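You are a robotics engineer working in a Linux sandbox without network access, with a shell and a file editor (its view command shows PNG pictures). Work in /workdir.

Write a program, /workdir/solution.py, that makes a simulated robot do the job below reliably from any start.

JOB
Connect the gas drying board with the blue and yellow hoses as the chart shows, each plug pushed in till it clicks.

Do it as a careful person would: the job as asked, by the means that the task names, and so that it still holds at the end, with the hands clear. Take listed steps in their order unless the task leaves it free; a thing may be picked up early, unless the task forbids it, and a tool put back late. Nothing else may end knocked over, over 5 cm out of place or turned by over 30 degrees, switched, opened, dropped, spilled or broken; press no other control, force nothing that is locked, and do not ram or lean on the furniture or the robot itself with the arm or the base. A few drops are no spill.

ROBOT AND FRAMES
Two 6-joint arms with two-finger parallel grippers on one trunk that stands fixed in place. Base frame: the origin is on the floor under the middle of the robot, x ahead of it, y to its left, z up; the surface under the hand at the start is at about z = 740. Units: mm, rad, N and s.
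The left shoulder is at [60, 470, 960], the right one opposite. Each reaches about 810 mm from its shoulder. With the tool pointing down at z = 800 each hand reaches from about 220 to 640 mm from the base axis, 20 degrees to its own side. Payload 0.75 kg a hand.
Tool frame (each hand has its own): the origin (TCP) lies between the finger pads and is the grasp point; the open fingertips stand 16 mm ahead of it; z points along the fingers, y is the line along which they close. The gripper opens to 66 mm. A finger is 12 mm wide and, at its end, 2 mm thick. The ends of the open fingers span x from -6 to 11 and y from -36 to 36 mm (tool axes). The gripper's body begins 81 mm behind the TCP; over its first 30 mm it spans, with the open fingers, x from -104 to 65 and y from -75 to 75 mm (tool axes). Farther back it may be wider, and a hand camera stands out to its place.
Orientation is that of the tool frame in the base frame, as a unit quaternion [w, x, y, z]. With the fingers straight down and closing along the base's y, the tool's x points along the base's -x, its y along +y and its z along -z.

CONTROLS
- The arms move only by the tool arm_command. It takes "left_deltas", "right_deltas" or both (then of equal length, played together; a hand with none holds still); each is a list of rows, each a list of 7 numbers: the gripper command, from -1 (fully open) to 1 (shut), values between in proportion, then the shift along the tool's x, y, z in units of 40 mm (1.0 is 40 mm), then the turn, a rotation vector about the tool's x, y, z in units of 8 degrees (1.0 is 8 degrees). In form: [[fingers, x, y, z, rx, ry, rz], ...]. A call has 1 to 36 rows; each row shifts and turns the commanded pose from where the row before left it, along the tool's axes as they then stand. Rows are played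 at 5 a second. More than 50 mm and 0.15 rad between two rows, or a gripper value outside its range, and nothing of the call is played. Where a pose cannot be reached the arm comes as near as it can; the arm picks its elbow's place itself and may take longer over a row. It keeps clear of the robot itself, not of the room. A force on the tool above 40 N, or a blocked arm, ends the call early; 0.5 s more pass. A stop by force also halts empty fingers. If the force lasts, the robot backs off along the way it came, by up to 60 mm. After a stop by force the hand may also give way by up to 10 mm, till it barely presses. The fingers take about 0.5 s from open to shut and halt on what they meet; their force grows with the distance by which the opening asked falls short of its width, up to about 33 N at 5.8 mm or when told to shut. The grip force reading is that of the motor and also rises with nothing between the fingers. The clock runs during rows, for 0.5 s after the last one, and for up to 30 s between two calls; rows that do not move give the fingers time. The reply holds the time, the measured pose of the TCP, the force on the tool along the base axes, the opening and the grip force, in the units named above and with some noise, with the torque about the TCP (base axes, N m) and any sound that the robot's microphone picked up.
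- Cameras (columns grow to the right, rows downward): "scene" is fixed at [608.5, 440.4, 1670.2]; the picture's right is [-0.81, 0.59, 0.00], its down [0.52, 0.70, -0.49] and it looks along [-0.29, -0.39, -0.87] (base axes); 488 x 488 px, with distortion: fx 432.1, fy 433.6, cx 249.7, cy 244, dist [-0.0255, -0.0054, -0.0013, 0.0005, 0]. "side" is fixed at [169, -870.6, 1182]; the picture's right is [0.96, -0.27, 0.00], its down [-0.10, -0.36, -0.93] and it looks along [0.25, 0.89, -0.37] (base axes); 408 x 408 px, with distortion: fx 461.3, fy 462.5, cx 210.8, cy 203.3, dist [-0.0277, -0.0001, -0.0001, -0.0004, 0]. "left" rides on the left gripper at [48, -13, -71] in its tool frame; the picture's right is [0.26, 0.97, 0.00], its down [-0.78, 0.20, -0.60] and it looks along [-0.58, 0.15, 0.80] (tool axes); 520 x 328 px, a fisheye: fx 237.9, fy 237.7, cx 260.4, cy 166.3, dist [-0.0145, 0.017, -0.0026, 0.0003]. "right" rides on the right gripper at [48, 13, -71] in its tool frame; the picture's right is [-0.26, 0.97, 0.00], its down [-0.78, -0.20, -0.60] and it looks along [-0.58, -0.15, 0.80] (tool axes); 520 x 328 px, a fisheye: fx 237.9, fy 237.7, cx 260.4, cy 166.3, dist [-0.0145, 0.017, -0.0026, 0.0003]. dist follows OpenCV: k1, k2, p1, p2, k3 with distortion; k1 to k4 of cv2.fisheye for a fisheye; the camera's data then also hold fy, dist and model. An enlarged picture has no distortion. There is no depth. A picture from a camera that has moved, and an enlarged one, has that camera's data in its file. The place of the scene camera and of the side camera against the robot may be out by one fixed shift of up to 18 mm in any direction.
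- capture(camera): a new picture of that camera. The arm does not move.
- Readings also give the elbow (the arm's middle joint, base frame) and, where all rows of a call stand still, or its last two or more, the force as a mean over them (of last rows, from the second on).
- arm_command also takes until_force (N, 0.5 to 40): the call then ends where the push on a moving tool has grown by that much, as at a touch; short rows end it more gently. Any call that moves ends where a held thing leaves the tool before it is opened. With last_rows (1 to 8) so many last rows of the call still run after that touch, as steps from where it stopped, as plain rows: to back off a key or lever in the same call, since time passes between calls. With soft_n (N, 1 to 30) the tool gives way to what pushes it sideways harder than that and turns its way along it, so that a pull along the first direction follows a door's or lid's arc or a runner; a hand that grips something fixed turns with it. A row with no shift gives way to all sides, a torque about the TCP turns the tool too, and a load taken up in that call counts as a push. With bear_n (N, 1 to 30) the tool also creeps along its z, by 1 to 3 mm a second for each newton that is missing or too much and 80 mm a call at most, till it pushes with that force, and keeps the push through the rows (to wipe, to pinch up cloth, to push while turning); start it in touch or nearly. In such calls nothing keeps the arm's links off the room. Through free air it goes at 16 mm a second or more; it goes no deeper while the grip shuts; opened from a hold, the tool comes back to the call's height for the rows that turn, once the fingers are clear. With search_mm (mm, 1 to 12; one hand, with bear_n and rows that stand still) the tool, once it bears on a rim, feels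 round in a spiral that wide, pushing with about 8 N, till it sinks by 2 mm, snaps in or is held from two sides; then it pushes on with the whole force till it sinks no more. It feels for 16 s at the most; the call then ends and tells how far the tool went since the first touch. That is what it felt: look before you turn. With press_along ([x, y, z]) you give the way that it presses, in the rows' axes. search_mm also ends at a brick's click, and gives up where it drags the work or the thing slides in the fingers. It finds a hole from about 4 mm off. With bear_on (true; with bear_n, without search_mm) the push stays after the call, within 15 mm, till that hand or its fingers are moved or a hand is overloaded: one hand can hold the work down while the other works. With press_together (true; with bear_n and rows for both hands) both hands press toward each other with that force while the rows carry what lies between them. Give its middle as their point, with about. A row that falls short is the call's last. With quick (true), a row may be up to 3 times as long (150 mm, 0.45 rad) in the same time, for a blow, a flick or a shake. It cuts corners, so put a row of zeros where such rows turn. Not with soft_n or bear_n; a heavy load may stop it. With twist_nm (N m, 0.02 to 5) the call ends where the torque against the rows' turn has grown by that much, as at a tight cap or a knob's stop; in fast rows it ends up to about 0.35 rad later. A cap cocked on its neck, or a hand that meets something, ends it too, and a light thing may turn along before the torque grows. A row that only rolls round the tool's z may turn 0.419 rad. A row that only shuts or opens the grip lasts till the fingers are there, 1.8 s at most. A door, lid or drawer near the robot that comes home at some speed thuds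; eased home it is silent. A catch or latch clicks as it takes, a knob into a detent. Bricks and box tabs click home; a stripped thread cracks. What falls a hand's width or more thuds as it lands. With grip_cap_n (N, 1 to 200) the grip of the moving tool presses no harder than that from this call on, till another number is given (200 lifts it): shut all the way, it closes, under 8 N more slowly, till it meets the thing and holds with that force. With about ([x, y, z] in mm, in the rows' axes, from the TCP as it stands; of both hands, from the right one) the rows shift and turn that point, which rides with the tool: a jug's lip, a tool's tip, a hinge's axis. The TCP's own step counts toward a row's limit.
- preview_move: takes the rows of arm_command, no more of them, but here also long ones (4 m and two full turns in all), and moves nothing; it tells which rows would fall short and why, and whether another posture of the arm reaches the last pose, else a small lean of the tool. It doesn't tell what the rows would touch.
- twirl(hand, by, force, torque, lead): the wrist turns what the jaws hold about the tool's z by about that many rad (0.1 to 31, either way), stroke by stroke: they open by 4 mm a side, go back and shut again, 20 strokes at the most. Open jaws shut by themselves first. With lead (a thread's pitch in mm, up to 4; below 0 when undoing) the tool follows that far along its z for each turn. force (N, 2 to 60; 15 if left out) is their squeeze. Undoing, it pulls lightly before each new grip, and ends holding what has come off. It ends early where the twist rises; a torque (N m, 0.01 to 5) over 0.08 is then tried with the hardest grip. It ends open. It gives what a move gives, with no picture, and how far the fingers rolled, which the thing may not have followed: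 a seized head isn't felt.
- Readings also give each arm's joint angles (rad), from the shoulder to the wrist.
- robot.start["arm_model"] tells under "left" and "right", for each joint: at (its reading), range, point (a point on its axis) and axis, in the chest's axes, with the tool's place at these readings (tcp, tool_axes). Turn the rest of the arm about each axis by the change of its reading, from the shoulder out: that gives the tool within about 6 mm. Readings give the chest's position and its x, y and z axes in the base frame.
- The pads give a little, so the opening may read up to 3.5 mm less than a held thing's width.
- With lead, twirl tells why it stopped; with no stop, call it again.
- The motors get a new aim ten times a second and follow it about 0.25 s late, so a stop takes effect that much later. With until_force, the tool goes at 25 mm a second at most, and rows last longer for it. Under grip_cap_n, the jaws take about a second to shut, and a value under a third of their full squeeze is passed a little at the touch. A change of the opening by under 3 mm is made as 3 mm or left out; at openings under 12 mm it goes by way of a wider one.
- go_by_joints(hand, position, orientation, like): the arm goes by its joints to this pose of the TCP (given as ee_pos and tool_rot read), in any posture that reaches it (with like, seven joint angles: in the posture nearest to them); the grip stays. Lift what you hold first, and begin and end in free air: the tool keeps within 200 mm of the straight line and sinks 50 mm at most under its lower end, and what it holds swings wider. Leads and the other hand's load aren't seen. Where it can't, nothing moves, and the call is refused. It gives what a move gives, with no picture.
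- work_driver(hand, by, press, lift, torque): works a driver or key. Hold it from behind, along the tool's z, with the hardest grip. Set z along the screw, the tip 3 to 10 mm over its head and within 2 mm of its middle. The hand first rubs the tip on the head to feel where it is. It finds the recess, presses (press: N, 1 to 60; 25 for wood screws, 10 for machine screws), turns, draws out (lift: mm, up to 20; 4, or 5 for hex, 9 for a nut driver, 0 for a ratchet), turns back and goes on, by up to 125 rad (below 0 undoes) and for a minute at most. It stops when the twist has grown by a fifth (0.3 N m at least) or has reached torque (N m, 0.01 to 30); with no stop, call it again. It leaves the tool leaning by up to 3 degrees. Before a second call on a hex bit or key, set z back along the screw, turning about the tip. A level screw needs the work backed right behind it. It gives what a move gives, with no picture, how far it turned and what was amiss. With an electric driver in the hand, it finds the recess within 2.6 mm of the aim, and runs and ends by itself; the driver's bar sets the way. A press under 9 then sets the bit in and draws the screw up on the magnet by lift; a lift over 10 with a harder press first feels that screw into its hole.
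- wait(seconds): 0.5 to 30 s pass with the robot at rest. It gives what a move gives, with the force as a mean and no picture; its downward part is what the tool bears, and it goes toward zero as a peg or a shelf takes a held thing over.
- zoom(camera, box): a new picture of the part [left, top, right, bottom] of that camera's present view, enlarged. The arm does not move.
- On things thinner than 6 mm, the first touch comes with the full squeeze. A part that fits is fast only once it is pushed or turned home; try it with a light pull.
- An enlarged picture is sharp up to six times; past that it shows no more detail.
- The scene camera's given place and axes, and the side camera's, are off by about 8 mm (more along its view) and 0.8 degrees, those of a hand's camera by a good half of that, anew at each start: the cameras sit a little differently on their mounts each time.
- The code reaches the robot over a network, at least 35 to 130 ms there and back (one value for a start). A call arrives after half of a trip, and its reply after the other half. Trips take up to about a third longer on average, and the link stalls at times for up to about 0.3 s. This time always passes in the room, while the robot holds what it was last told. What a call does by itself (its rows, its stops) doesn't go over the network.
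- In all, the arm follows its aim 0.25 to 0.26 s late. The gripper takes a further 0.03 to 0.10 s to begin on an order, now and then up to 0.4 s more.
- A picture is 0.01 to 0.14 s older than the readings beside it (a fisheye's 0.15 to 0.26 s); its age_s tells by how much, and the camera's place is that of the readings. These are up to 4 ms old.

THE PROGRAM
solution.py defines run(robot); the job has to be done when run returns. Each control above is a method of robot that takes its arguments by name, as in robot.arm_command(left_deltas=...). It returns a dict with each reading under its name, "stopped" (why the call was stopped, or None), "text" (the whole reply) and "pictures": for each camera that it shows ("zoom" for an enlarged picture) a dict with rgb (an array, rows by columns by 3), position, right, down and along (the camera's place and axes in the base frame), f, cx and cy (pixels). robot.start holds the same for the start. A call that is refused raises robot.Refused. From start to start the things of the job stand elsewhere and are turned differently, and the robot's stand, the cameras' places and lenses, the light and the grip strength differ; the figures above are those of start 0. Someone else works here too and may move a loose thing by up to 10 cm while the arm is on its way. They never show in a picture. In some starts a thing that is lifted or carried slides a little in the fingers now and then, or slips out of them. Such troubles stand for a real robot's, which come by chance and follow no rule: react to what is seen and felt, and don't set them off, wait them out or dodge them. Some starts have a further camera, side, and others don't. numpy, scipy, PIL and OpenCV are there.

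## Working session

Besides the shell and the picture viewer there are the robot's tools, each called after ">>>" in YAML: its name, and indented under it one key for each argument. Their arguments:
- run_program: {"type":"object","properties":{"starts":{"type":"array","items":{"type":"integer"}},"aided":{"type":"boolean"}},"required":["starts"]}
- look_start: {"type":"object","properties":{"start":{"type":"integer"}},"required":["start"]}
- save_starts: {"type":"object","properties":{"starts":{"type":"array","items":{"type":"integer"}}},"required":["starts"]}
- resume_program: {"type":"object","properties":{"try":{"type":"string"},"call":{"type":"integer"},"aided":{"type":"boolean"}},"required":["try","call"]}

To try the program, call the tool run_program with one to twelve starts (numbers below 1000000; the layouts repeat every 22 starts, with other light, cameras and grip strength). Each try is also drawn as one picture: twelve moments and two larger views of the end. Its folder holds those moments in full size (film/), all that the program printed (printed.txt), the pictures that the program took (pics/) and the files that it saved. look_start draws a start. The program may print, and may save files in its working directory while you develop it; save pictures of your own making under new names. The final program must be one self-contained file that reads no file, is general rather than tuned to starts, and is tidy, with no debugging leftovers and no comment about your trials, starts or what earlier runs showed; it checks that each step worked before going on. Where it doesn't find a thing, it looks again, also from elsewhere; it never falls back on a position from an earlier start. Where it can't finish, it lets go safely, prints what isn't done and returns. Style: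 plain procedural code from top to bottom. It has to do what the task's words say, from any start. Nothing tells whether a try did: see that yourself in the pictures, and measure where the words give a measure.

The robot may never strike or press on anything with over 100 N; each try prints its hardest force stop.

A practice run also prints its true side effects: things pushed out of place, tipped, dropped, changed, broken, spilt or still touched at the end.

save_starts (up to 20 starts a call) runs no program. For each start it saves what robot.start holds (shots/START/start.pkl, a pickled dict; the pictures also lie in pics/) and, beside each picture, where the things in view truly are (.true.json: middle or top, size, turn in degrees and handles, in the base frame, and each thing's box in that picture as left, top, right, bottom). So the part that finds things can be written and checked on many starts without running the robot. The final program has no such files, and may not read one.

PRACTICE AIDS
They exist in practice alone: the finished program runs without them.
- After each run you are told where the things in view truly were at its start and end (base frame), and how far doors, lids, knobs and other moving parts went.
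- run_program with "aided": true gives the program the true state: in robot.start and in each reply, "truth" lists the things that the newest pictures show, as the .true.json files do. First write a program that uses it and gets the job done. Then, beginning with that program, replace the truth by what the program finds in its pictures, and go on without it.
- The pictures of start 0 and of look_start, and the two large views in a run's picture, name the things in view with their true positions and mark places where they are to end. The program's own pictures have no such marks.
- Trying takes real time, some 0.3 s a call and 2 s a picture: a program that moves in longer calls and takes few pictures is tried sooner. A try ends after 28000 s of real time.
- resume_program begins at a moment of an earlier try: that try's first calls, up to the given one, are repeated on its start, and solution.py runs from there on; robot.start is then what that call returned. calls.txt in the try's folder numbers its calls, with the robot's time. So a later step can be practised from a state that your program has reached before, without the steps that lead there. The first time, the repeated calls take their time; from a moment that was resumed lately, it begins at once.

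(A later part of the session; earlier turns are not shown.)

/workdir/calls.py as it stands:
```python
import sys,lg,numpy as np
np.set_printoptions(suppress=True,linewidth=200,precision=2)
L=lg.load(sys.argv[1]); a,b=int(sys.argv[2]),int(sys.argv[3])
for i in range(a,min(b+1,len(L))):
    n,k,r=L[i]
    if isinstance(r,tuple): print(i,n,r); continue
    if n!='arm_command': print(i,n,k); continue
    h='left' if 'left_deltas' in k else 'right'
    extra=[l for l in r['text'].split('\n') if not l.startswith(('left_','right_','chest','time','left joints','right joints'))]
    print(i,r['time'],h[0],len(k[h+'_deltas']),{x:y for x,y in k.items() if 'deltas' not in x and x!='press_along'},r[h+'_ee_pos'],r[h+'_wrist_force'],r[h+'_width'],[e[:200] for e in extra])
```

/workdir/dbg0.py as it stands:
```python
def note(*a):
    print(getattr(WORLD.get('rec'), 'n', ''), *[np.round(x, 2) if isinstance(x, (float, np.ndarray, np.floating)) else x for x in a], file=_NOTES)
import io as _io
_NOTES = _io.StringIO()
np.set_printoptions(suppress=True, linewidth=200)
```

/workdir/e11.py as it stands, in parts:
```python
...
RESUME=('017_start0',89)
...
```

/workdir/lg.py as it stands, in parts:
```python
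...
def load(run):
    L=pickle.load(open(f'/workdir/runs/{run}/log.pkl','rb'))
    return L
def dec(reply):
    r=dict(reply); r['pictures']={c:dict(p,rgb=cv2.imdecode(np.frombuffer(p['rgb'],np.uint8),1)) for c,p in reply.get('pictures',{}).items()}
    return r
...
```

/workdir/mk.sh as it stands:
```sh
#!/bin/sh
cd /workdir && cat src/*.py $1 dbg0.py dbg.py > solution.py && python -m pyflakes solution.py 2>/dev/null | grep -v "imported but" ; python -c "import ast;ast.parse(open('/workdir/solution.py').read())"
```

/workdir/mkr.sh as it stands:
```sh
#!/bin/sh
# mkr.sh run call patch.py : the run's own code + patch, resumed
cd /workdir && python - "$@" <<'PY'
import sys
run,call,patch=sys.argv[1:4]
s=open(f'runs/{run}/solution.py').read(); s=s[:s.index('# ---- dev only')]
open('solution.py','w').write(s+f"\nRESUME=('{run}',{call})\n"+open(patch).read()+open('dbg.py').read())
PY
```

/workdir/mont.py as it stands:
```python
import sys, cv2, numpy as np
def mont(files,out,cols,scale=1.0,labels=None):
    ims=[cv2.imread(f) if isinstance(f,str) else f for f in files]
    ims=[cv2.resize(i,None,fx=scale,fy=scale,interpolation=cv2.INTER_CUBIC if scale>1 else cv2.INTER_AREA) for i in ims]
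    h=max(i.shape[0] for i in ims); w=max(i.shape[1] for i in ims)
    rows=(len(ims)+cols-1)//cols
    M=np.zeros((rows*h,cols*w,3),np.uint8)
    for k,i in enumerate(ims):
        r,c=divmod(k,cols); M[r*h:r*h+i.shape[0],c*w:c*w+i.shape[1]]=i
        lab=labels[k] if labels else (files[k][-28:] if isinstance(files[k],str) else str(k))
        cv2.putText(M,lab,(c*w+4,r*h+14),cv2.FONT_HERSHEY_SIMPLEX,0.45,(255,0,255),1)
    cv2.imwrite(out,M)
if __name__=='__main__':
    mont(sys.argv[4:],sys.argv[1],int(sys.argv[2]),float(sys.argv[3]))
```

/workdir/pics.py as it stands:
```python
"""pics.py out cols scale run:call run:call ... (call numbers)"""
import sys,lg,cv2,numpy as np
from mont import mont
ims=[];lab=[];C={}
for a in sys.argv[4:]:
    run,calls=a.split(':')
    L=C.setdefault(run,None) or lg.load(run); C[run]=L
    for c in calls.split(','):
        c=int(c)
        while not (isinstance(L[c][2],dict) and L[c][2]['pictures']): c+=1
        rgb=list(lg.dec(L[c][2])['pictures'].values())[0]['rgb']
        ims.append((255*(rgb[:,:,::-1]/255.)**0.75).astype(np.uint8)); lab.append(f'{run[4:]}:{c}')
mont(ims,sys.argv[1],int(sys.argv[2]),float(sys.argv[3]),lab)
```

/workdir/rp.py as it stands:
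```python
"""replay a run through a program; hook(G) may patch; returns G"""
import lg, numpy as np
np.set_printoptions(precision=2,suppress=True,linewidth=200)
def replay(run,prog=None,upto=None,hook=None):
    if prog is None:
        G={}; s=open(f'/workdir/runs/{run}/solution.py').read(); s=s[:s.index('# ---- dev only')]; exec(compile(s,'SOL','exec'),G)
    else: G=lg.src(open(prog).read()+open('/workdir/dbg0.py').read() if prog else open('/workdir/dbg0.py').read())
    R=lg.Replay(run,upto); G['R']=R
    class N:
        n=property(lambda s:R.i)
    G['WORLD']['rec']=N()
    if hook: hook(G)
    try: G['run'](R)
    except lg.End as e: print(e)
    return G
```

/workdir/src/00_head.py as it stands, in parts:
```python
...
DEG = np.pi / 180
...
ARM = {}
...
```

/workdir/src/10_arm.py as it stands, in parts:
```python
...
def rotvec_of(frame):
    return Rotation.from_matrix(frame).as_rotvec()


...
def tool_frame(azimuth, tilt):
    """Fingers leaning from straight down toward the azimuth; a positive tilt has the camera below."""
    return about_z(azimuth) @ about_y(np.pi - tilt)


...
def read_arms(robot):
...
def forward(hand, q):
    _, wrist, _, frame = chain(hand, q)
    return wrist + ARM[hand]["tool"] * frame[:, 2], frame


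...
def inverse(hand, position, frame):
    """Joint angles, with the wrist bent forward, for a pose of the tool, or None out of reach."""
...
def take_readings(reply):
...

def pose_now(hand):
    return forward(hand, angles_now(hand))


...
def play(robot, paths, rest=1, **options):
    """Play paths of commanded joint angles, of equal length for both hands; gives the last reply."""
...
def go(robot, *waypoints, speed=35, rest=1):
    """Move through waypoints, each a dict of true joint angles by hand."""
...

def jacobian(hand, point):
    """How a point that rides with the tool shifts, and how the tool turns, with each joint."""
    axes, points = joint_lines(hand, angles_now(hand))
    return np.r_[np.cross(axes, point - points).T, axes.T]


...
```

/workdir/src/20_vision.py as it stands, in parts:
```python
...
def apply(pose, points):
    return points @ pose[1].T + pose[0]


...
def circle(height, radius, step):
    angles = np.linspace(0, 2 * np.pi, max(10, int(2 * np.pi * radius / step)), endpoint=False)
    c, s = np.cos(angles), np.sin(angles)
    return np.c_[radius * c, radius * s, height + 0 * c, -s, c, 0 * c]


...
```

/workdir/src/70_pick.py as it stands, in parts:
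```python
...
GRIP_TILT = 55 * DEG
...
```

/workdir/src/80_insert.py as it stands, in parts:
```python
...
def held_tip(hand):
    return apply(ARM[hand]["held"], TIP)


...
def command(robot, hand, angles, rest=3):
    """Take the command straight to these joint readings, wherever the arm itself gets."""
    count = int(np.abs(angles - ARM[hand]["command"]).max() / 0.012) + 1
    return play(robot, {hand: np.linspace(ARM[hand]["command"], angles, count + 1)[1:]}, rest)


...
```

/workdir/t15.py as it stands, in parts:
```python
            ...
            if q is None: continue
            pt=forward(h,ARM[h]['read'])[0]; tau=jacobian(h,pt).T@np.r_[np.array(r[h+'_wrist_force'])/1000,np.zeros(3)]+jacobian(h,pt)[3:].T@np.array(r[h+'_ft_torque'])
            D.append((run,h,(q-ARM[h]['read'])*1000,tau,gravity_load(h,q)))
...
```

View /workdir/v/m.png

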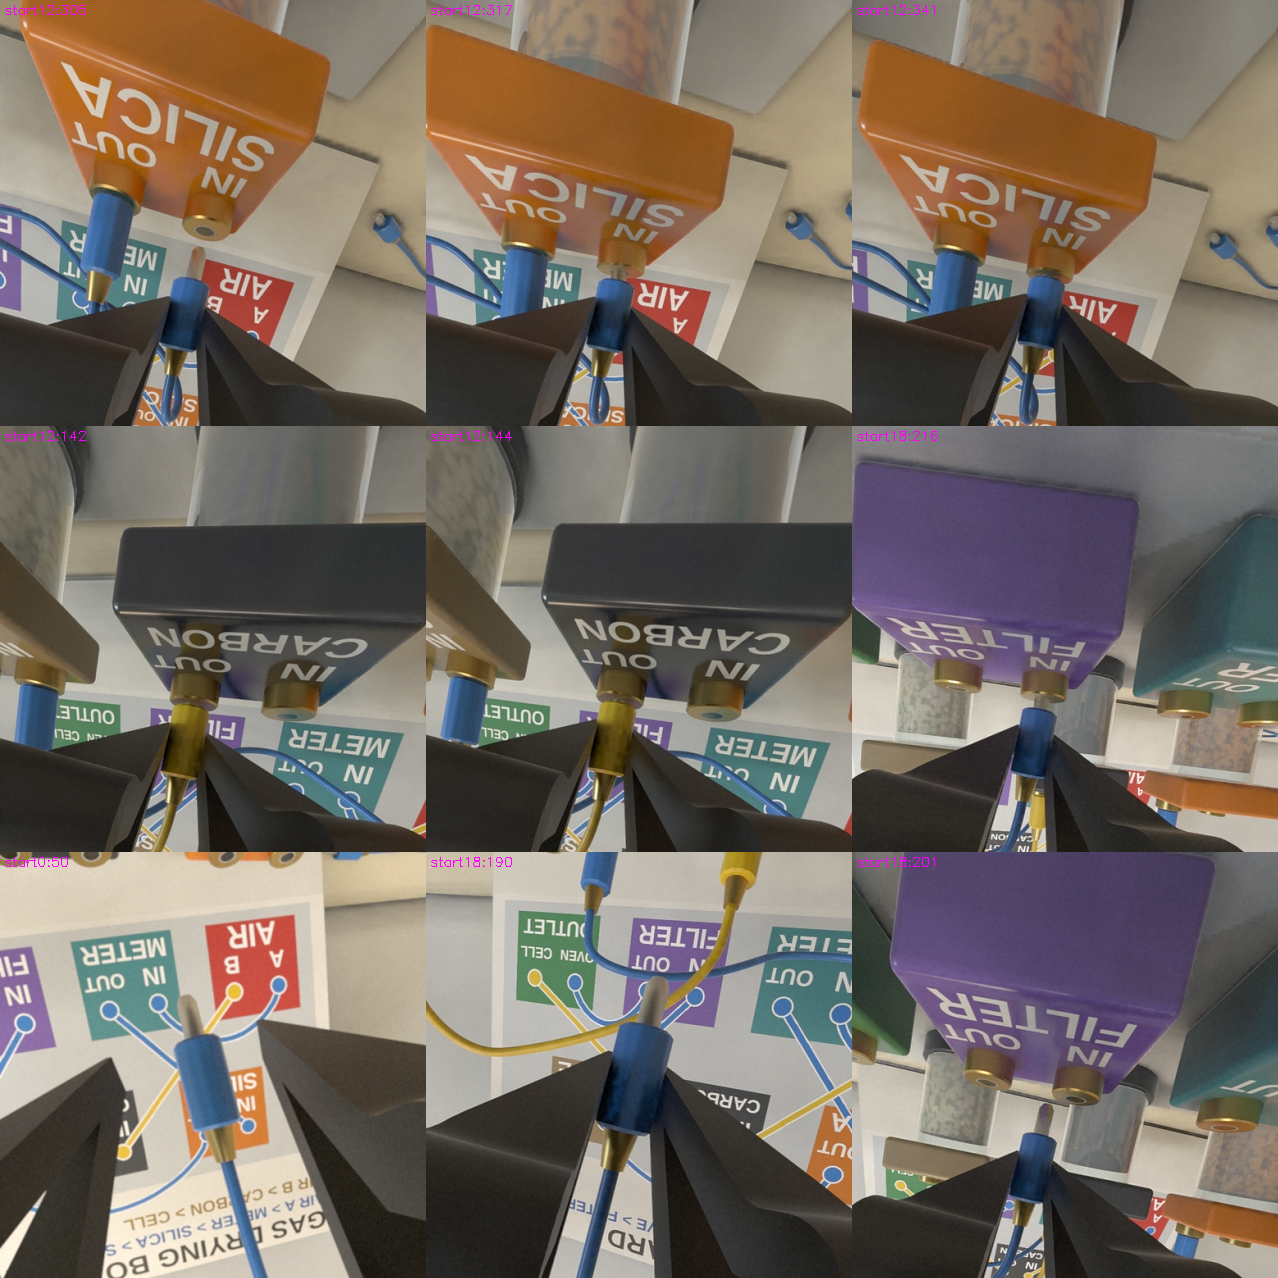

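```bash
cd /workdir && cat > t19.py <<'EOF'
from rp import *
import sys,pickle
D=[]
for run in sys.argv[1:]:
    def hook(G):
        b=G['bear']
        def bear(robot,h,force):
            A=G['ARM'][h]; before=(A['command']-A['read']).copy(); q0=A['read'].copy()
            r=b(robot,h,force)
            if not r['stopped']:
                p=G['pose_now'](h)[0]; J=G['jacobian'](h,p)
                D.append((run,h,robot.i,A['command']-A['read'],J[:3].T@A['force']/1000+J[3:].T@np.array(r[h+'_ft_torque']),A['read'].copy(),J,A['force'],np.array(r[h+'_ft_torque']),before,A['read']-q0))
            return r
        G['bear']=bear
    try: replay(run,hook=hook)
    except TypeError as e: print(e)
pickle.dump(D,open('v/push.pkl','wb'))
EOF
python t19.py 021_start12 021_start18; cat > t20.py <<'EOF'
import pickle,numpy as np
import matplotlib; matplotlib.use('Agg'); import matplotlib.pyplot as plt
D=pickle.load(open('v/push.pkl','rb'))
fig,ax=plt.subplots(2,3,figsize=(13,8))
for run in sorted({d[0] for d in D}):
  for h in('left','right'):
    E=np.array([d[3] for d in D if d[0]==run and d[1]==h])*1000; T=-np.array([d[4] for d in D if d[0]==run and d[1]==h])
    for j in range(6): ax.flat[j].plot(E[:,j],T[:,j],'.',label=run[4:]+h)
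    print(run,h,len(E),[np.polyfit(E[:,j],T[:,j]*1000,1).round(0).tolist() for j in range(6)])
for a in ax.flat: a.grid()
ax.flat[0].legend(); plt.tight_layout(); plt.savefig('v/a.png',dpi=80)
EOF
python t20.py
```

```text
plug failed
unsupported operand type(s) for +: 'NoneType' and 'NoneType'Traceback (most recent call last):
  File "/workdir/t20.py", line 2, in <module>
    import matplotlib; matplotlib.use('Agg'); import matplotlib.pyplot as plt
    ^^^^^^^^^^^^^^^^^
ModuleNotFoundError: No module named 'matplotlib'
```

```bash
cd /workdir && cat > t20.py <<'EOF'
import pickle,numpy as np,cv2
from mont import mont
np.set_printoptions(precision=1,suppress=True,linewidth=200)
D=pickle.load(open('v/push.pkl','rb'))
ims=[np.full((330,420,3),255,np.uint8) for j in range(6)]
EE=np.array([d[3] for d in D])*1000; TT=-np.array([d[4] for d in D]); cols=iter([(255,0,0),(0,0,255),(200,150,0),(0,150,255)])
for run in sorted({d[0] for d in D}):
  for h in('left','right'):
    m=np.array([d[0]==run and d[1]==h for d in D]); E,T=EE[m],TT[m]; c=next(cols)
    for j in range(6):
        sx,sy=200/abs(EE[:,j]).max(),155/abs(TT[:,j]).max(); cv2.line(ims[j],(210,0),(210,330),0); cv2.line(ims[j],(0,165),(420,165),0)
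        for e,t in zip(E[:,j],T[:,j]): cv2.circle(ims[j],(int(210+e*sx),int(165-t*sy)),2,c,-1)
    print(run,h,len(E),[np.polyfit(E[:,j],T[:,j]*1000,1).round(0).tolist() for j in range(6)])
mont(ims,'v/a.png',3,1,[f'j{j} e<{abs(EE[:,j]).max():.0f} t<{abs(TT[:,j]).max():.1f}' for j in range(6)])
for d in D:
    if d[0]=='021_start18' and d[2] in(198,199,210,211,212,213): print(d[2],d[9]*1000,d[3]*1000,-d[4],d[7],d[8],d[10]*1000)
EOF
python t20.py
```

```text
021_start12 left 31 [[15.0, 523.0], [242.0, 1005.0], [223.0, 321.0], [58.0, -341.0], [59.0, -632.0], [11.0, -64.0]]
021_start12 right 20 [[21.0, 728.0], [232.0, -819.0], [199.0, -2462.0], [37.0, 2144.0], [125.0, -864.0], [2.0, -142.0]]
021_start18 left 21 [[9.0, 594.0], [239.0, 1631.0], [126.0, -353.0], [62.0, -377.0], [55.0, -1411.0], [9.0, -24.0]]
021_start18 right 18 [[13.0, 723.0], [232.0, 300.0], [155.0, -1023.0], [48.0, 1424.0], [102.0, -1194.0], [3.0, -56.0]]
198 [  6.1 -22.5  35.3  17.8  -8.    7.1] [  0.    7.7  31.6  18.7 -18.8  14.1] [ 1.4  5.6 -0.2  0.2 -3.1  0. ] [-5.7 14.7 13.3] [-0.   0.2 -0.1] [  0.  14. -24.   0.  12. -14.]
199 [  0.    7.7  31.6  18.7 -18.8  14.1] [-16.2  29.   41.3  44.2  -9.1  -2. ] [-0.7 10.   4.9  2.4 -1.   0. ] [-1.5  1.6 17.3] [-0.2 -0.1 -0.4] [  5.  12. -20.   2.  21. -21.]
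210 [  2.7 -19.5  32.7   4.7 -14.2  16.1] [ -2.    4.5  31.5  13.4 -23.3  26.4] [ 1.2  4.2 -1.7 -0.2 -3.5  0.2] [-7.7 18.1 12.3] [ 0.   0.2 -0.2] [  2.  17. -24.   5.  17. -26.]
211 [ -2.    4.5  31.5  13.4 -23.3  26.4] [-16.3  26.1  53.6  41.4 -12.    3.3] [ 0.2 10.1  4.4  2.  -1.4 -0.2] [-1.8  4.2 18.1] [-0.4  0.2 -0.2] [  5.  17. -30.   9.  30. -31.]
212 [-16.3  26.1  53.6  41.4 -12.    3.3] [-17.   49.5  56.3  67.2  -6.4 -13.7] [ 0.7 14.9  6.8  3.3 -2.2 -0.2] [-1.1  5.1 26.4] [-0.5 -0.1 -0.2] [  3.  14. -24.   5.  26. -19.]
213 [-17.   49.5  56.3  67.2  -6.4 -13.7] [-23.4  68.1  67.3  87.2  -3.1 -24.8] [ 0.3 19.3  9.8  4.8 -1.9 -0.4] [ 0.3  1.4 32.8] [-0.6 -0.2 -0.3] [  2.  16. -26.   7.  26. -14.]
```

View /workdir/v/a.png

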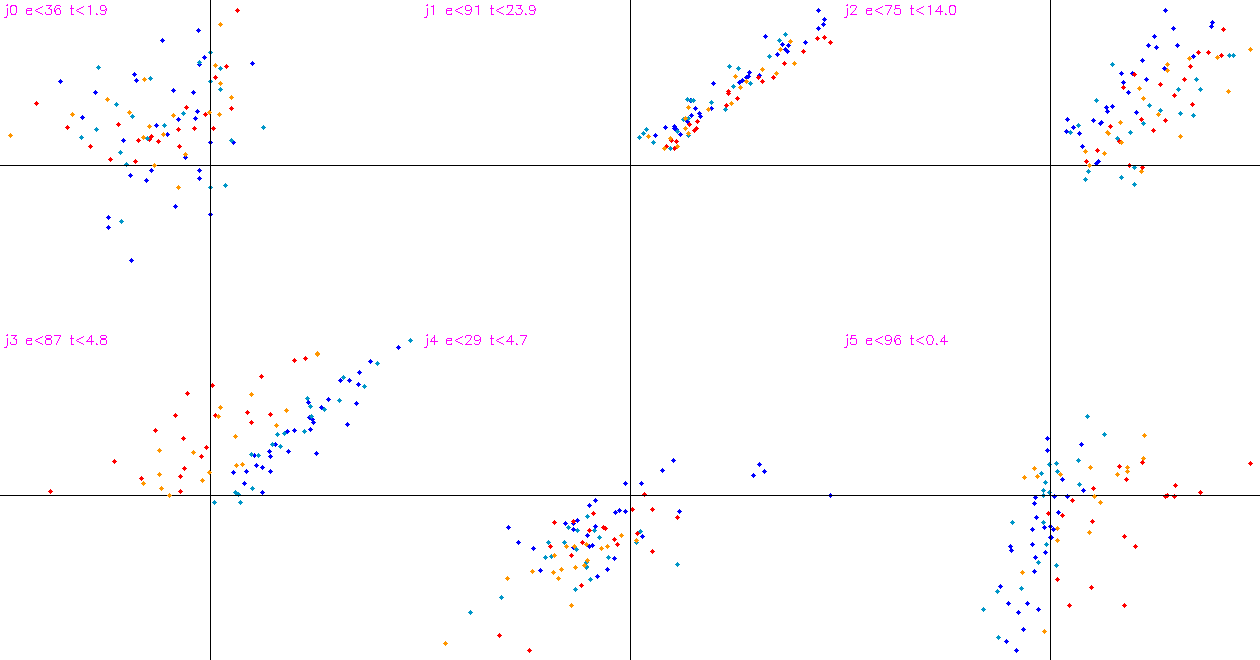

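```bash
cd /workdir && cat > e12.py <<'EOF'
def resync(robot,h,q):
    p,f=forward(h,q); w=Rotation.from_matrix(f).as_quat()
    r=take_readings(robot.go_by_joints(hand=h,position=p.tolist(),orientation=[w[3],*w[:3]],like=np.insert(q,2,0).tolist())); ARM[h]['command']=q
    note('gbj',r['time'],(q-ARM[h]['read'])*1000,[l for l in r['text'].split('\n') if not l.startswith(('left_','right_','chest','time'))])
def run(robot):
    read_arms(robot); h='left'
    q=inverse(h,np.array([400,100,1000.]),tool_frame(0,GRIP_TILT)); q0=ARM[h]['command']
    r=go(robot,{h:q}); note(r['time'],(q-ARM[h]['read'])*1000)
    note(robot.preview_move(left_deltas=[[-1,0,0,0,0,0,0]])['text'])
    resync(robot,h,q); resync(robot,h,q+0.02)
    for j in range(6):
        for d in (0.08,-0.08):
            r=command(robot,h,q+d*np.eye(6)[j],rest=1); e=(ARM[h]['command']-ARM[h]['read'])*1000
            r=play(robot,{h:[ARM[h]['command']]},rest=4)
            note(j,d,e,(ARM[h]['command']-ARM[h]['read'])*1000,ARM[h]['force'])
        command(robot,h,q)
    resync(robot,h,q0)
EOF
./mk.sh e12.py
```

```text
(no output)
```

>>> run_program:
  starts: [18]

```text
start 18: the program ran to its end; ended at 76 s after 35 calls; force stops 0; side effects: none; picture: runs/022_start18/film.png
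truly, at the start (base frame, mm): blue gas hose middle [311.0, 341.0, 743.0]; blue hose plug middle [263.0, 255.0, 747.0], turned 158.0 degrees; blue hose plug middle [301.0, 243.0, 747.0], turned -13.0 degrees; blue gas hose middle [302.0, -371.0, 743.0]; blue hose plug middle [268.0, -279.0, 747.0], turned 12.0 degrees; blue hose plug middle [307.0, -273.0, 747.0], turned -174.0 degrees; blue gas hose middle [435.0, 369.0, 744.0]; blue hose plug middle [440.0, 273.0, 747.0], turned 12.0 degrees; blue hose plug middle [474.0, 277.0, 747.0], turned 13.0 degrees; blue gas hose middle [445.0, -363.0, 743.0]; blue hose plug middle [457.0, -263.0, 747.0], turned -12.0 degrees; blue hose plug middle [493.0, -281.0, 747.0], turned 163.0 degrees; blue gas hose middle [608.0, 339.0, 743.0]; blue hose plug middle [556.0, 256.0, 747.0], turned 155.0 degrees; blue hose plug middle [593.0, 242.0, 747.0], turned -16.0 degrees; yellow gas hose middle [384.0, 369.0, 744.0]
truly, at the end (base frame, mm): blue gas hose middle [311.0, 341.0, 743.0]; blue hose plug middle [263.0, 255.0, 747.0], turned 158.0 degrees; blue hose plug middle [301.0, 243.0, 747.0], turned -13.0 degrees; blue gas hose middle [302.0, -371.0, 743.0]; blue hose plug middle [268.0, -279.0, 747.0], turned 12.0 degrees; blue hose plug middle [307.0, -273.0, 747.0], turned -174.0 degrees; blue gas hose middle [435.0, 369.0, 744.0]; blue hose plug middle [440.0, 273.0, 747.0], turned 12.0 degrees; blue hose plug middle [474.0, 277.0, 747.0], turned 13.0 degrees; blue gas hose middle [445.0, -363.0, 743.0]; blue hose plug middle [457.0, -263.0, 747.0], turned -12.0 degrees; blue hose plug middle [493.0, -281.0, 747.0], turned 163.0 degrees; blue gas hose middle [608.0, 339.0, 743.0]; blue hose plug middle [556.0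, 256.0, 747.0], turned 155.0 degrees; blue hose plug middle [593.0, 242.0, 747.0], turned -16.0 degrees; yellow gas hose middle [384.0, 369.0, 744.0]
```

```bash
cd /workdir && cat runs/022_start18/notes.txt | cut -c1-400
```

```text
1 3.0 [-0.08  2.86 12.28 -6.98 -9.51 11.61]
2 every row is in reach
3 gbj 3.9 [-0.08 -4.14  0.28 -1.98 -4.51 -2.39] []
4 gbj 4.7 [ 4.92 -3.14  1.28 -5.98  7.49  5.61] []
6 0 0.08 [  4.92 -22.14 -20.72  -6.98   2.49   3.61] [  4.92 -22.14 -20.72  -6.98   2.49   3.61] [ 0.59 -1.66 -5.7 ]
8 0 -0.08 [ -1.08 -23.14 -11.72  -8.98   1.49   6.61] [ -1.08 -23.14  -9.72  -8.98   1.49   6.61] [ 0.3  -1.15 -4.44]
11 1 0.08 [-1.08 -3.14 -8.72 -6.98  1.49  3.61] [-1.08 -3.14 -8.72 -6.98  1.49  3.61] [-3.6   7.65  0.95]
13 1 -0.08 [ -1.08 -35.14  -1.72 -10.98  -5.51   8.61] [ -1.08 -34.14  -1.72 -10.98  -7.51   8.61] [ 2.36 -2.93 -5.58]
16 2 0.08 [ -1.08 -11.14  12.28  -3.98  -2.51   1.61] [ -1.08 -13.14  12.28  -3.98  -2.51   1.61] [ 0.43 -0.49  2.63]
18 2 -0.08 [ -1.08 -13.14  -0.72 -11.98  -4.51   6.61] [ -1.08 -15.14   0.28 -11.98  -4.51   6.61] [-3.89  8.76 -1.11]
21 3 0.08 [ -1.08 -15.14   2.28  -5.98  -0.51   3.61] [ -1.08 -15.14   2.28  -5.98  -0.51   3.61] [ 1.74 -2.04  0.56]
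23 3 -0.08 [ -0.08 -15.14   0.28 -13.98   1.49   4.61] [ -0.08 -15.14   0.28 -13.98   1.49   4.61] [-0.86 -0.41  0.27]
26 4 0.08 [ -0.08 -15.14   0.28  -6.98   6.49   3.61] [ -0.08 -15.14   0.28  -6.98   4.49   3.61] [ 0.48 -0.03  0.02]
28 4 -0.08 [ -0.08 -15.14   0.28  -6.98  -5.51   3.61] [ -0.08 -15.14   0.28  -6.98  -5.51   3.61] [-1.04  1.08  1.25]
31 5 0.08 [ -0.08 -17.14   2.28 -10.98   1.49   9.61] [ -0.08 -17.14   2.28 -10.98   1.49   9.61] [-1.52  4.02  0.24]
33 5 -0.08 [ -0.08 -17.14   2.28  -8.98   1.49   1.61] [  1.92 -17.14   2.28  -8.98   1.49   3.61] [-0.37  0.3  -0.29]
35 gbj 76.1 [ -3.75 -26.4  -16.88   4.44   4.49  -3.24] []
```

```bash
cd /workdir && cat > p1.py <<'EOF'
STIFFNESS = np.array([70, 240, 240, 60, 60, 9]) * 1000.0
_ph=press_home
def press_home(robot, hand, place):
    if robot.n<RESUME[1]: return _ph(robot,hand,place)
    start, tool0 = ARM[hand]["command"], pose_now(hand)
    tip0 = apply(tool0, held_tip(hand))
    slopes = jacobian(hand, tip0)
    sink = np.linalg.solve(slopes, [0, 0, -1, 0, 0, 0])
    push, clicked, tip = np.zeros(3), False, tip0
    for force in (6, 11, 16, 21, 25, 29, 32, 35, 37):
        felt = ARM[hand]["force"]
        push += np.r_[0.5 * (felt - np.clip(felt, -2, 2))[:2], -np.clip(force - felt[2], 0, 7)]
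        reply = command(robot, hand, start + sink * (tip0 - tip)[2] + slopes[:3].T @ push / STIFFNESS)
        clicked = "snap" in str(reply.get("heard"))
        tip = apply(pose_now(hand), held_tip(hand))
        note("push", force, push, ARM[hand]["force"], tip - place, rotvec_of(pose_now(hand)[1]@tool0[1].T)/DEG, reply.get("heard"), bool(reply["stopped"]))
        if clicked or reply["stopped"]:
            break
    raise SystemExit
EOF
./mkr.sh 021_start18 209 p1.py
```

```text
(no output)
```

>>> resume_program:
  try: "runs/021_start18"
  call: 209

```text
start 18: the program ran to its end; ended at 366 s after 4 calls; force stops 0; side effects: gb blue3 hose a is still touched; gb blue3 hose b is still touched; picture: runs/023_start18/film.png
truly, at the start (base frame, mm): blue gas hose middle [311.0, 341.0, 743.0]; blue hose plug middle [263.0, 255.0, 747.0], turned 158.0 degrees; blue hose plug middle [301.0, 243.0, 747.0], turned -13.0 degrees; blue gas hose middle [302.0, -371.0, 743.0]; blue hose plug middle [268.0, -279.0, 747.0], turned 12.0 degrees; blue hose plug middle [307.0, -273.0, 747.0], turned -174.0 degrees; blue gas hose middle [435.0, 369.0, 744.0]; blue hose plug middle [440.0, 273.0, 747.0], turned 12.0 degrees; blue hose plug middle [474.0, 277.0, 747.0], turned 13.0 degrees; blue gas hose middle [445.0, -363.0, 743.0]; blue hose plug middle [457.0, -263.0, 747.0], turned -12.0 degrees; blue hose plug middle [493.0, -281.0, 747.0], turned 163.0 degrees; blue gas hose middle [608.0, 339.0, 743.0]; blue hose plug middle [556.0, 256.0, 747.0], turned 155.0 degrees; blue hose plug middle [593.0, 242.0, 747.0], turned -16.0 degrees; yellow gas hose middle [384.0, 369.0, 744.0]
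truly, at the end (base frame, mm): blue gas hose middle [311.0, 341.0, 743.0]; blue hose plug middle [263.0, 255.0, 747.0], turned 158.0 degrees; blue hose plug middle [301.0, 243.0, 747.0], turned -13.0 degrees; blue gas hose middle [313.0, -368.0, 743.0]; blue hose plug middle [268.0, -279.0, 747.0], turned -167.0 degrees; blue hose plug middle [308.0, -272.0, 747.0], turned -161.0 degrees; blue gas hose middle [485.0, 15.0, 883.0]; blue hose plug middle [437.0, 80.0, 855.0], turned -161.0 degrees; blue hose plug middle [460.0, -84.0, 855.0], turned -33.0 degrees; blue gas hose middle [364.0, -133.0, 913.0]; blue hose plug middle [334.0, -179.0, 963.0], turned 15.0 degrees; blue hose plug middle [363.0, -42.0, 800.0], turned 165.0 degrees; blue gas hose middle [608.0, 339.0, 743.0]; blue hose plug middle [556.0, 256.0, 747.0], turned 155.0 degrees; blue hose plug middle [593.0, 242.0, 747.0], turned -16.0 degrees; yellow gas hose middle [433.0, 335.0, 743.0]
```

```bash
cd /workdir && ./mkr.sh 021_start12 309 p1.py
```

```text
(no output)
```

>>> resume_program:
  try: "runs/021_start12"
  call: 309

```text
start 12: the program ran to its end; ended at 573 s after 6 calls; force stops 2, the hardest at 40 N; side effects: gb blue0 hose b is still touched; picture: runs/024_start12/film.png
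truly, at the start (base frame, mm): blue gas hose middle [327.0, 285.0, 743.0]; blue hose plug middle [315.0, 188.0, 747.0], turned 180.0 degrees; blue hose plug middle [355.0, 191.0, 747.0], turned 9.0 degrees; blue gas hose middle [348.0, -348.0, 743.0]; blue hose plug middle [303.0, -260.0, 747.0], turned -169.0 degrees; blue hose plug middle [347.0, -249.0, 747.0], turned -174.0 degrees; blue gas hose middle [525.0, 324.0, 745.0]; blue hose plug middle [502.0, 229.0, 747.0], turned -11.0 degrees; blue hose plug middle [539.0, 228.0, 747.0], turned -3.0 degrees; blue gas hose middle [465.0, -354.0, 743.0]; blue hose plug middle [507.0, -265.0, 747.0], turned -34.0 degrees; blue hose plug middle [539.0, -289.0, 747.0], turned 140.0 degrees; blue gas hose middle [664.0, 342.0, 743.0]; blue hose plug middle [603.0, 265.0, 747.0], turned 148.0 degrees; blue hose plug middle [638.0, 247.0, 747.0], turned -23.0 degrees; yellow gas hose middle [484.0, 303.0, 743.0]
truly, at the end (base frame, mm): blue gas hose middle [522.0, 22.0, 863.0]; blue hose plug middle [435.0, -8.0, 800.0], turned 15.0 degrees; blue hose plug middle [527.0, 78.0, 855.0], turned 178.0 degrees; blue gas hose middle [307.0, -349.0, 743.0]; blue hose plug middle [302.0, -255.0, 747.0], turned -13.0 degrees; blue hose plug middle [345.0, -253.0, 747.0], turned 167.0 degrees; blue gas hose middle [551.0, -28.0, 869.0]; blue hose plug middle [526.0, 44.0, 855.0], turned -174.0 degrees; blue hose plug middle [521.0, -122.0, 855.0], turned -19.0 degrees; blue gas hose middle [498.0, -134.0, 860.0]; blue hose plug middle [520.0, -156.0, 855.0], turned 2.0 degrees; blue hose plug middle [433.0, -64.0, 800.0], turned 180.0 degrees; blue gas hose middle [664.0, 342.0, 743.0]; blue hose plug middle [603.0, 265.0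, 747.0], turned 148.0 degrees; blue hose plug middle [638.0, 247.0, 747.0], turned -23.0 degrees; yellow gas hose middle [480.0, 302.0, 743.0]
```

```bash
cd /workdir; for d in runs/023* runs/024*; do tac $d/notes.txt | sed '/felt/q' | tac; done
```

```text
209 felt True [-0.17  0.03 -4.32] [ 0.  -0.1  0.5]
210 push 6 [ 0.   0.  -5.5] [-1.35  4.37  6.24] [ 0.52  0.04 -3.26] [-0.24  0.17  0.24] None False
211 push 11 [  0.     1.18 -10.26] [-0.3   0.82  9.01] [ 0.15  0.61 -5.13] [0.02 0.27 0.09] None False
212 push 16 [  0.     1.18 -17.25] [ 1.06 -2.64 15.53] [-0.3   0.48 -8.17] [-0.36  0.6   0.19] None False
213 push 21 [  0.     0.86 -22.72] [ 2.69 -4.37 20.94] [ -0.09   0.31 -12.62] [-0.8   0.81  0.1 ] snap False
309 felt True [-0.34  0.21 -4.57] [-1.8  3.2  0.1]
310 push 6 [ 0.   0.6 -5.9] [ 1.58 -3.1   6.44] [ 0.19  0.69 -5.11] [-0.34  0.02  0.16] None False
311 push 11 [  0.     0.05 -10.46] [ 1.82 -1.87  9.23] [-0.41  0.59 -7.96] [-0.75  0.25  0.43] None False
312 push 16 [  0.     0.05 -17.23] [ 0.26  2.51 16.8 ] [-0.07  0.91 -8.71] [-0.75  0.33  0.25] None False
313 push 21 [  0.     0.3  -21.43] [ 2.32 -2.85 22.23] [ -0.18   0.45 -10.06] [-0.68  0.29 -0.04] None False
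314 push 25 [  0.16  -0.12 -24.2 ] [ 0.11  2.46 25.53] [ -0.18   0.4  -10.06] [-0.77  0.29  0.03] None False
315 push 29 [  0.16   0.11 -27.67] [ 2.71 -0.8  25.91] [ -0.21   0.89 -13.97] [-1.04  0.79  0.14] snap False
```

```bash
cd /workdir
python - <<'EOF'
import lg,cv2,numpy as np
from mont import mont
ims=[];lab=[]
for run in ('021_start12','021_start18'):
    L=lg.load(run)
    idx=[i for i,(n,k,r) in enumerate(L) if n=='capture' and k['camera']=='scene']
    for i in idx[:4]:
        p=lg.dec(L[i][2])['pictures']['scene']; b=np.array([470,-30,820.]) if '12' in run[4:] else np.array([400,-15,820.])
        d=b-p['position']; u=(p['cx']+p['f']*(d@p['right'])/(d@p['along']),p['cy']+p['f']*(d@p['down'])/(d@p['along']))
        M=cv2.getRotationMatrix2D(u,-126+180+180,2.2); M[:,2]+=np.array([210,150])-u
        ims.append(cv2.warpAffine(p['rgb'][:,:,::-1].copy(),M,(420,300),flags=cv2.INTER_CUBIC)); lab.append(f'{run}:{i}')
mont([ims[k] for k in (1,2,3,5,6,7)],'v/m.png',3,1,[lab[k] for k in (1,2,3,5,6,7)])
EOF
```

```text
(no output)
```

View /workdir/v/m.png

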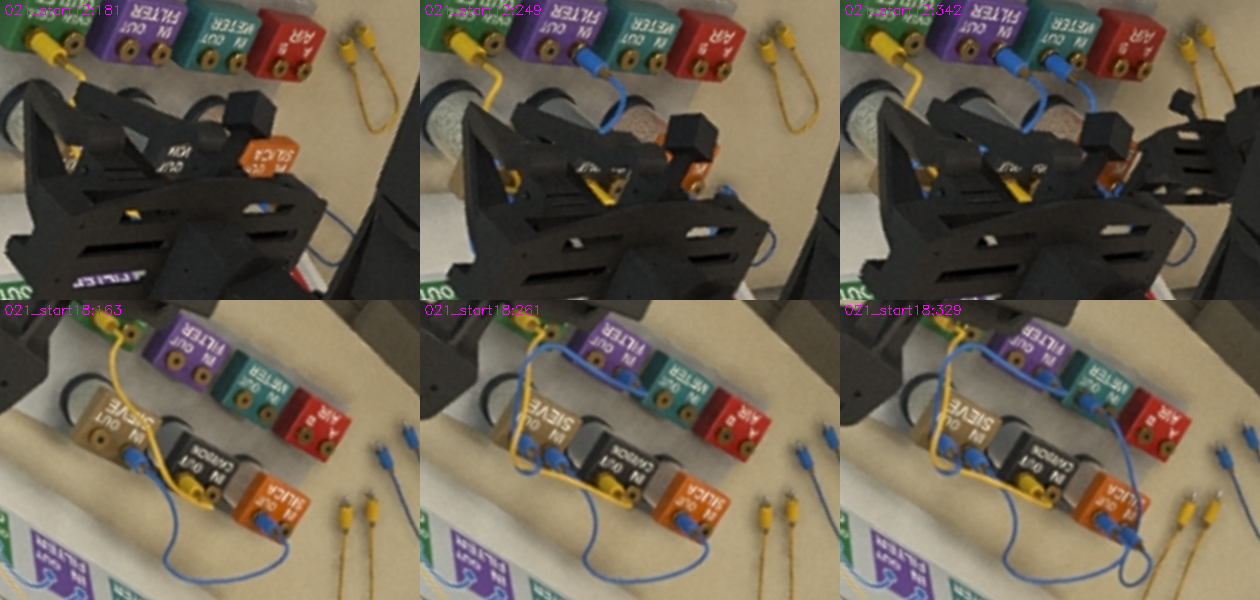

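```bash
cd /workdir && ls && wc -l src/* && cat mk.sh mkr.sh dbg0.py dbg.py
```

```text
a1.py
calls.py
dbg.py
dbg0.py
dev.py
e1.py
e10.py
e11.py
e12.py
e2.py
e3.py
e4.py
e5.py
e6.py
e7.py
e8.py
e9.py
geo.py
kin.py
lg.py
mk.sh
mkr.sh
mont.py
p1.py
pics
pics.py
rp.py
runs
shots
solution.py
src
start0
t1.py
t10.py
t11.py
t12.py
t13.py
t14.py
t15.py
t16.py
t17.py
t18.py
t19.py
t2.py
t20.py
t3.py
t4.py
t5.py
t6.py
t7.py
t8.py
t9.py
v
   25 src/00_head.py
  331 src/10_arm.py
  224 src/20_vision.py
  107 src/30_board.py
   71 src/35_calib.py
   84 src/40_plug.py
   62 src/50_room.py
   45 src/60_survey.py
  175 src/70_pick.py
   94 src/80_insert.py
 1218 total
#!/bin/sh
cd /workdir && cat src/*.py $1 dbg0.py dbg.py > solution.py && python -m pyflakes solution.py 2>/dev/null | grep -v "imported but" ; python -c "import ast;ast.parse(open('/workdir/solution.py').read())"
#!/bin/sh
# mkr.sh run call patch.py : the run's own code + patch, resumed
cd /workdir && python - "$@" <<'PY'
import sys
run,call,patch=sys.argv[1:4]
s=open(f'runs/{run}/solution.py').read(); s=s[:s.index('# ---- dev only')]
open('solution.py','w').write(s+f"\nRESUME=('{run}',{call})\n"+open(patch).read()+open('dbg.py').read())
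PY
def note(*a):
    print(getattr(WORLD.get('rec'), 'n', ''), *[np.round(x, 2) if isinstance(x, (float, np.ndarray, np.floating)) else x for x in a], file=_NOTES)
import io as _io
_NOTES = _io.StringIO()
np.set_printoptions(suppress=True, linewidth=200)

# ---- dev only: log every call; RESUME=(run, call) replays that run's log up to the call
import pickle as _pk, time as _tm, traceback as _tb
_run = run
def _dec(x):
    x = dict(x); x['pictures'] = {c: dict(p, rgb=cv2.imdecode(np.frombuffer(p['rgb'], np.uint8), 1)) for c, p in x.get('pictures', {}).items()}
    return x
class _Rec:
    def __init__(s, r):
        s._r = r; s.Refused = r.Refused; s.n = 0
        if globals().get('RESUME'):
            s.log = _pk.load(open(f'/workdir/runs/{RESUME[0]}/log.pkl', 'rb'))[:RESUME[1] + 1]; s.start = _dec(s.log[0][2])
        else:
            s.start = r.start; s.log = [('start', {}, s._strip(r.start))]
    def _strip(s, x):
        x = dict(x); x['pictures'] = {c: dict(p, rgb=cv2.imencode('.png', p['rgb'])[1].tobytes()) for c, p in x.get('pictures', {}).items()}
        return x
    def __getattr__(s, n):
        def f(**k):
            s.n += 1
            if s.n < len(s.log):
                m, _, x = s.log[s.n]
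                assert m == n, (s.n, m, n)
                if isinstance(x, tuple): raise s.Refused(x[1])
                return _dec(x)
            try: x = getattr(s._r, n)(**k)
            except s.Refused as e:
                s.log.append((n, k, ('refused', str(e)))); raise
            s.log.append((n, k, s._strip(x))); return x
        return f
def run(robot):
    r = WORLD['rec'] = _Rec(robot)
    try: _run(r)
    finally:
        _pk.dump(r.log, open('log.pkl', 'wb')); open('notes.txt', 'w').write(_NOTES.getvalue())
```

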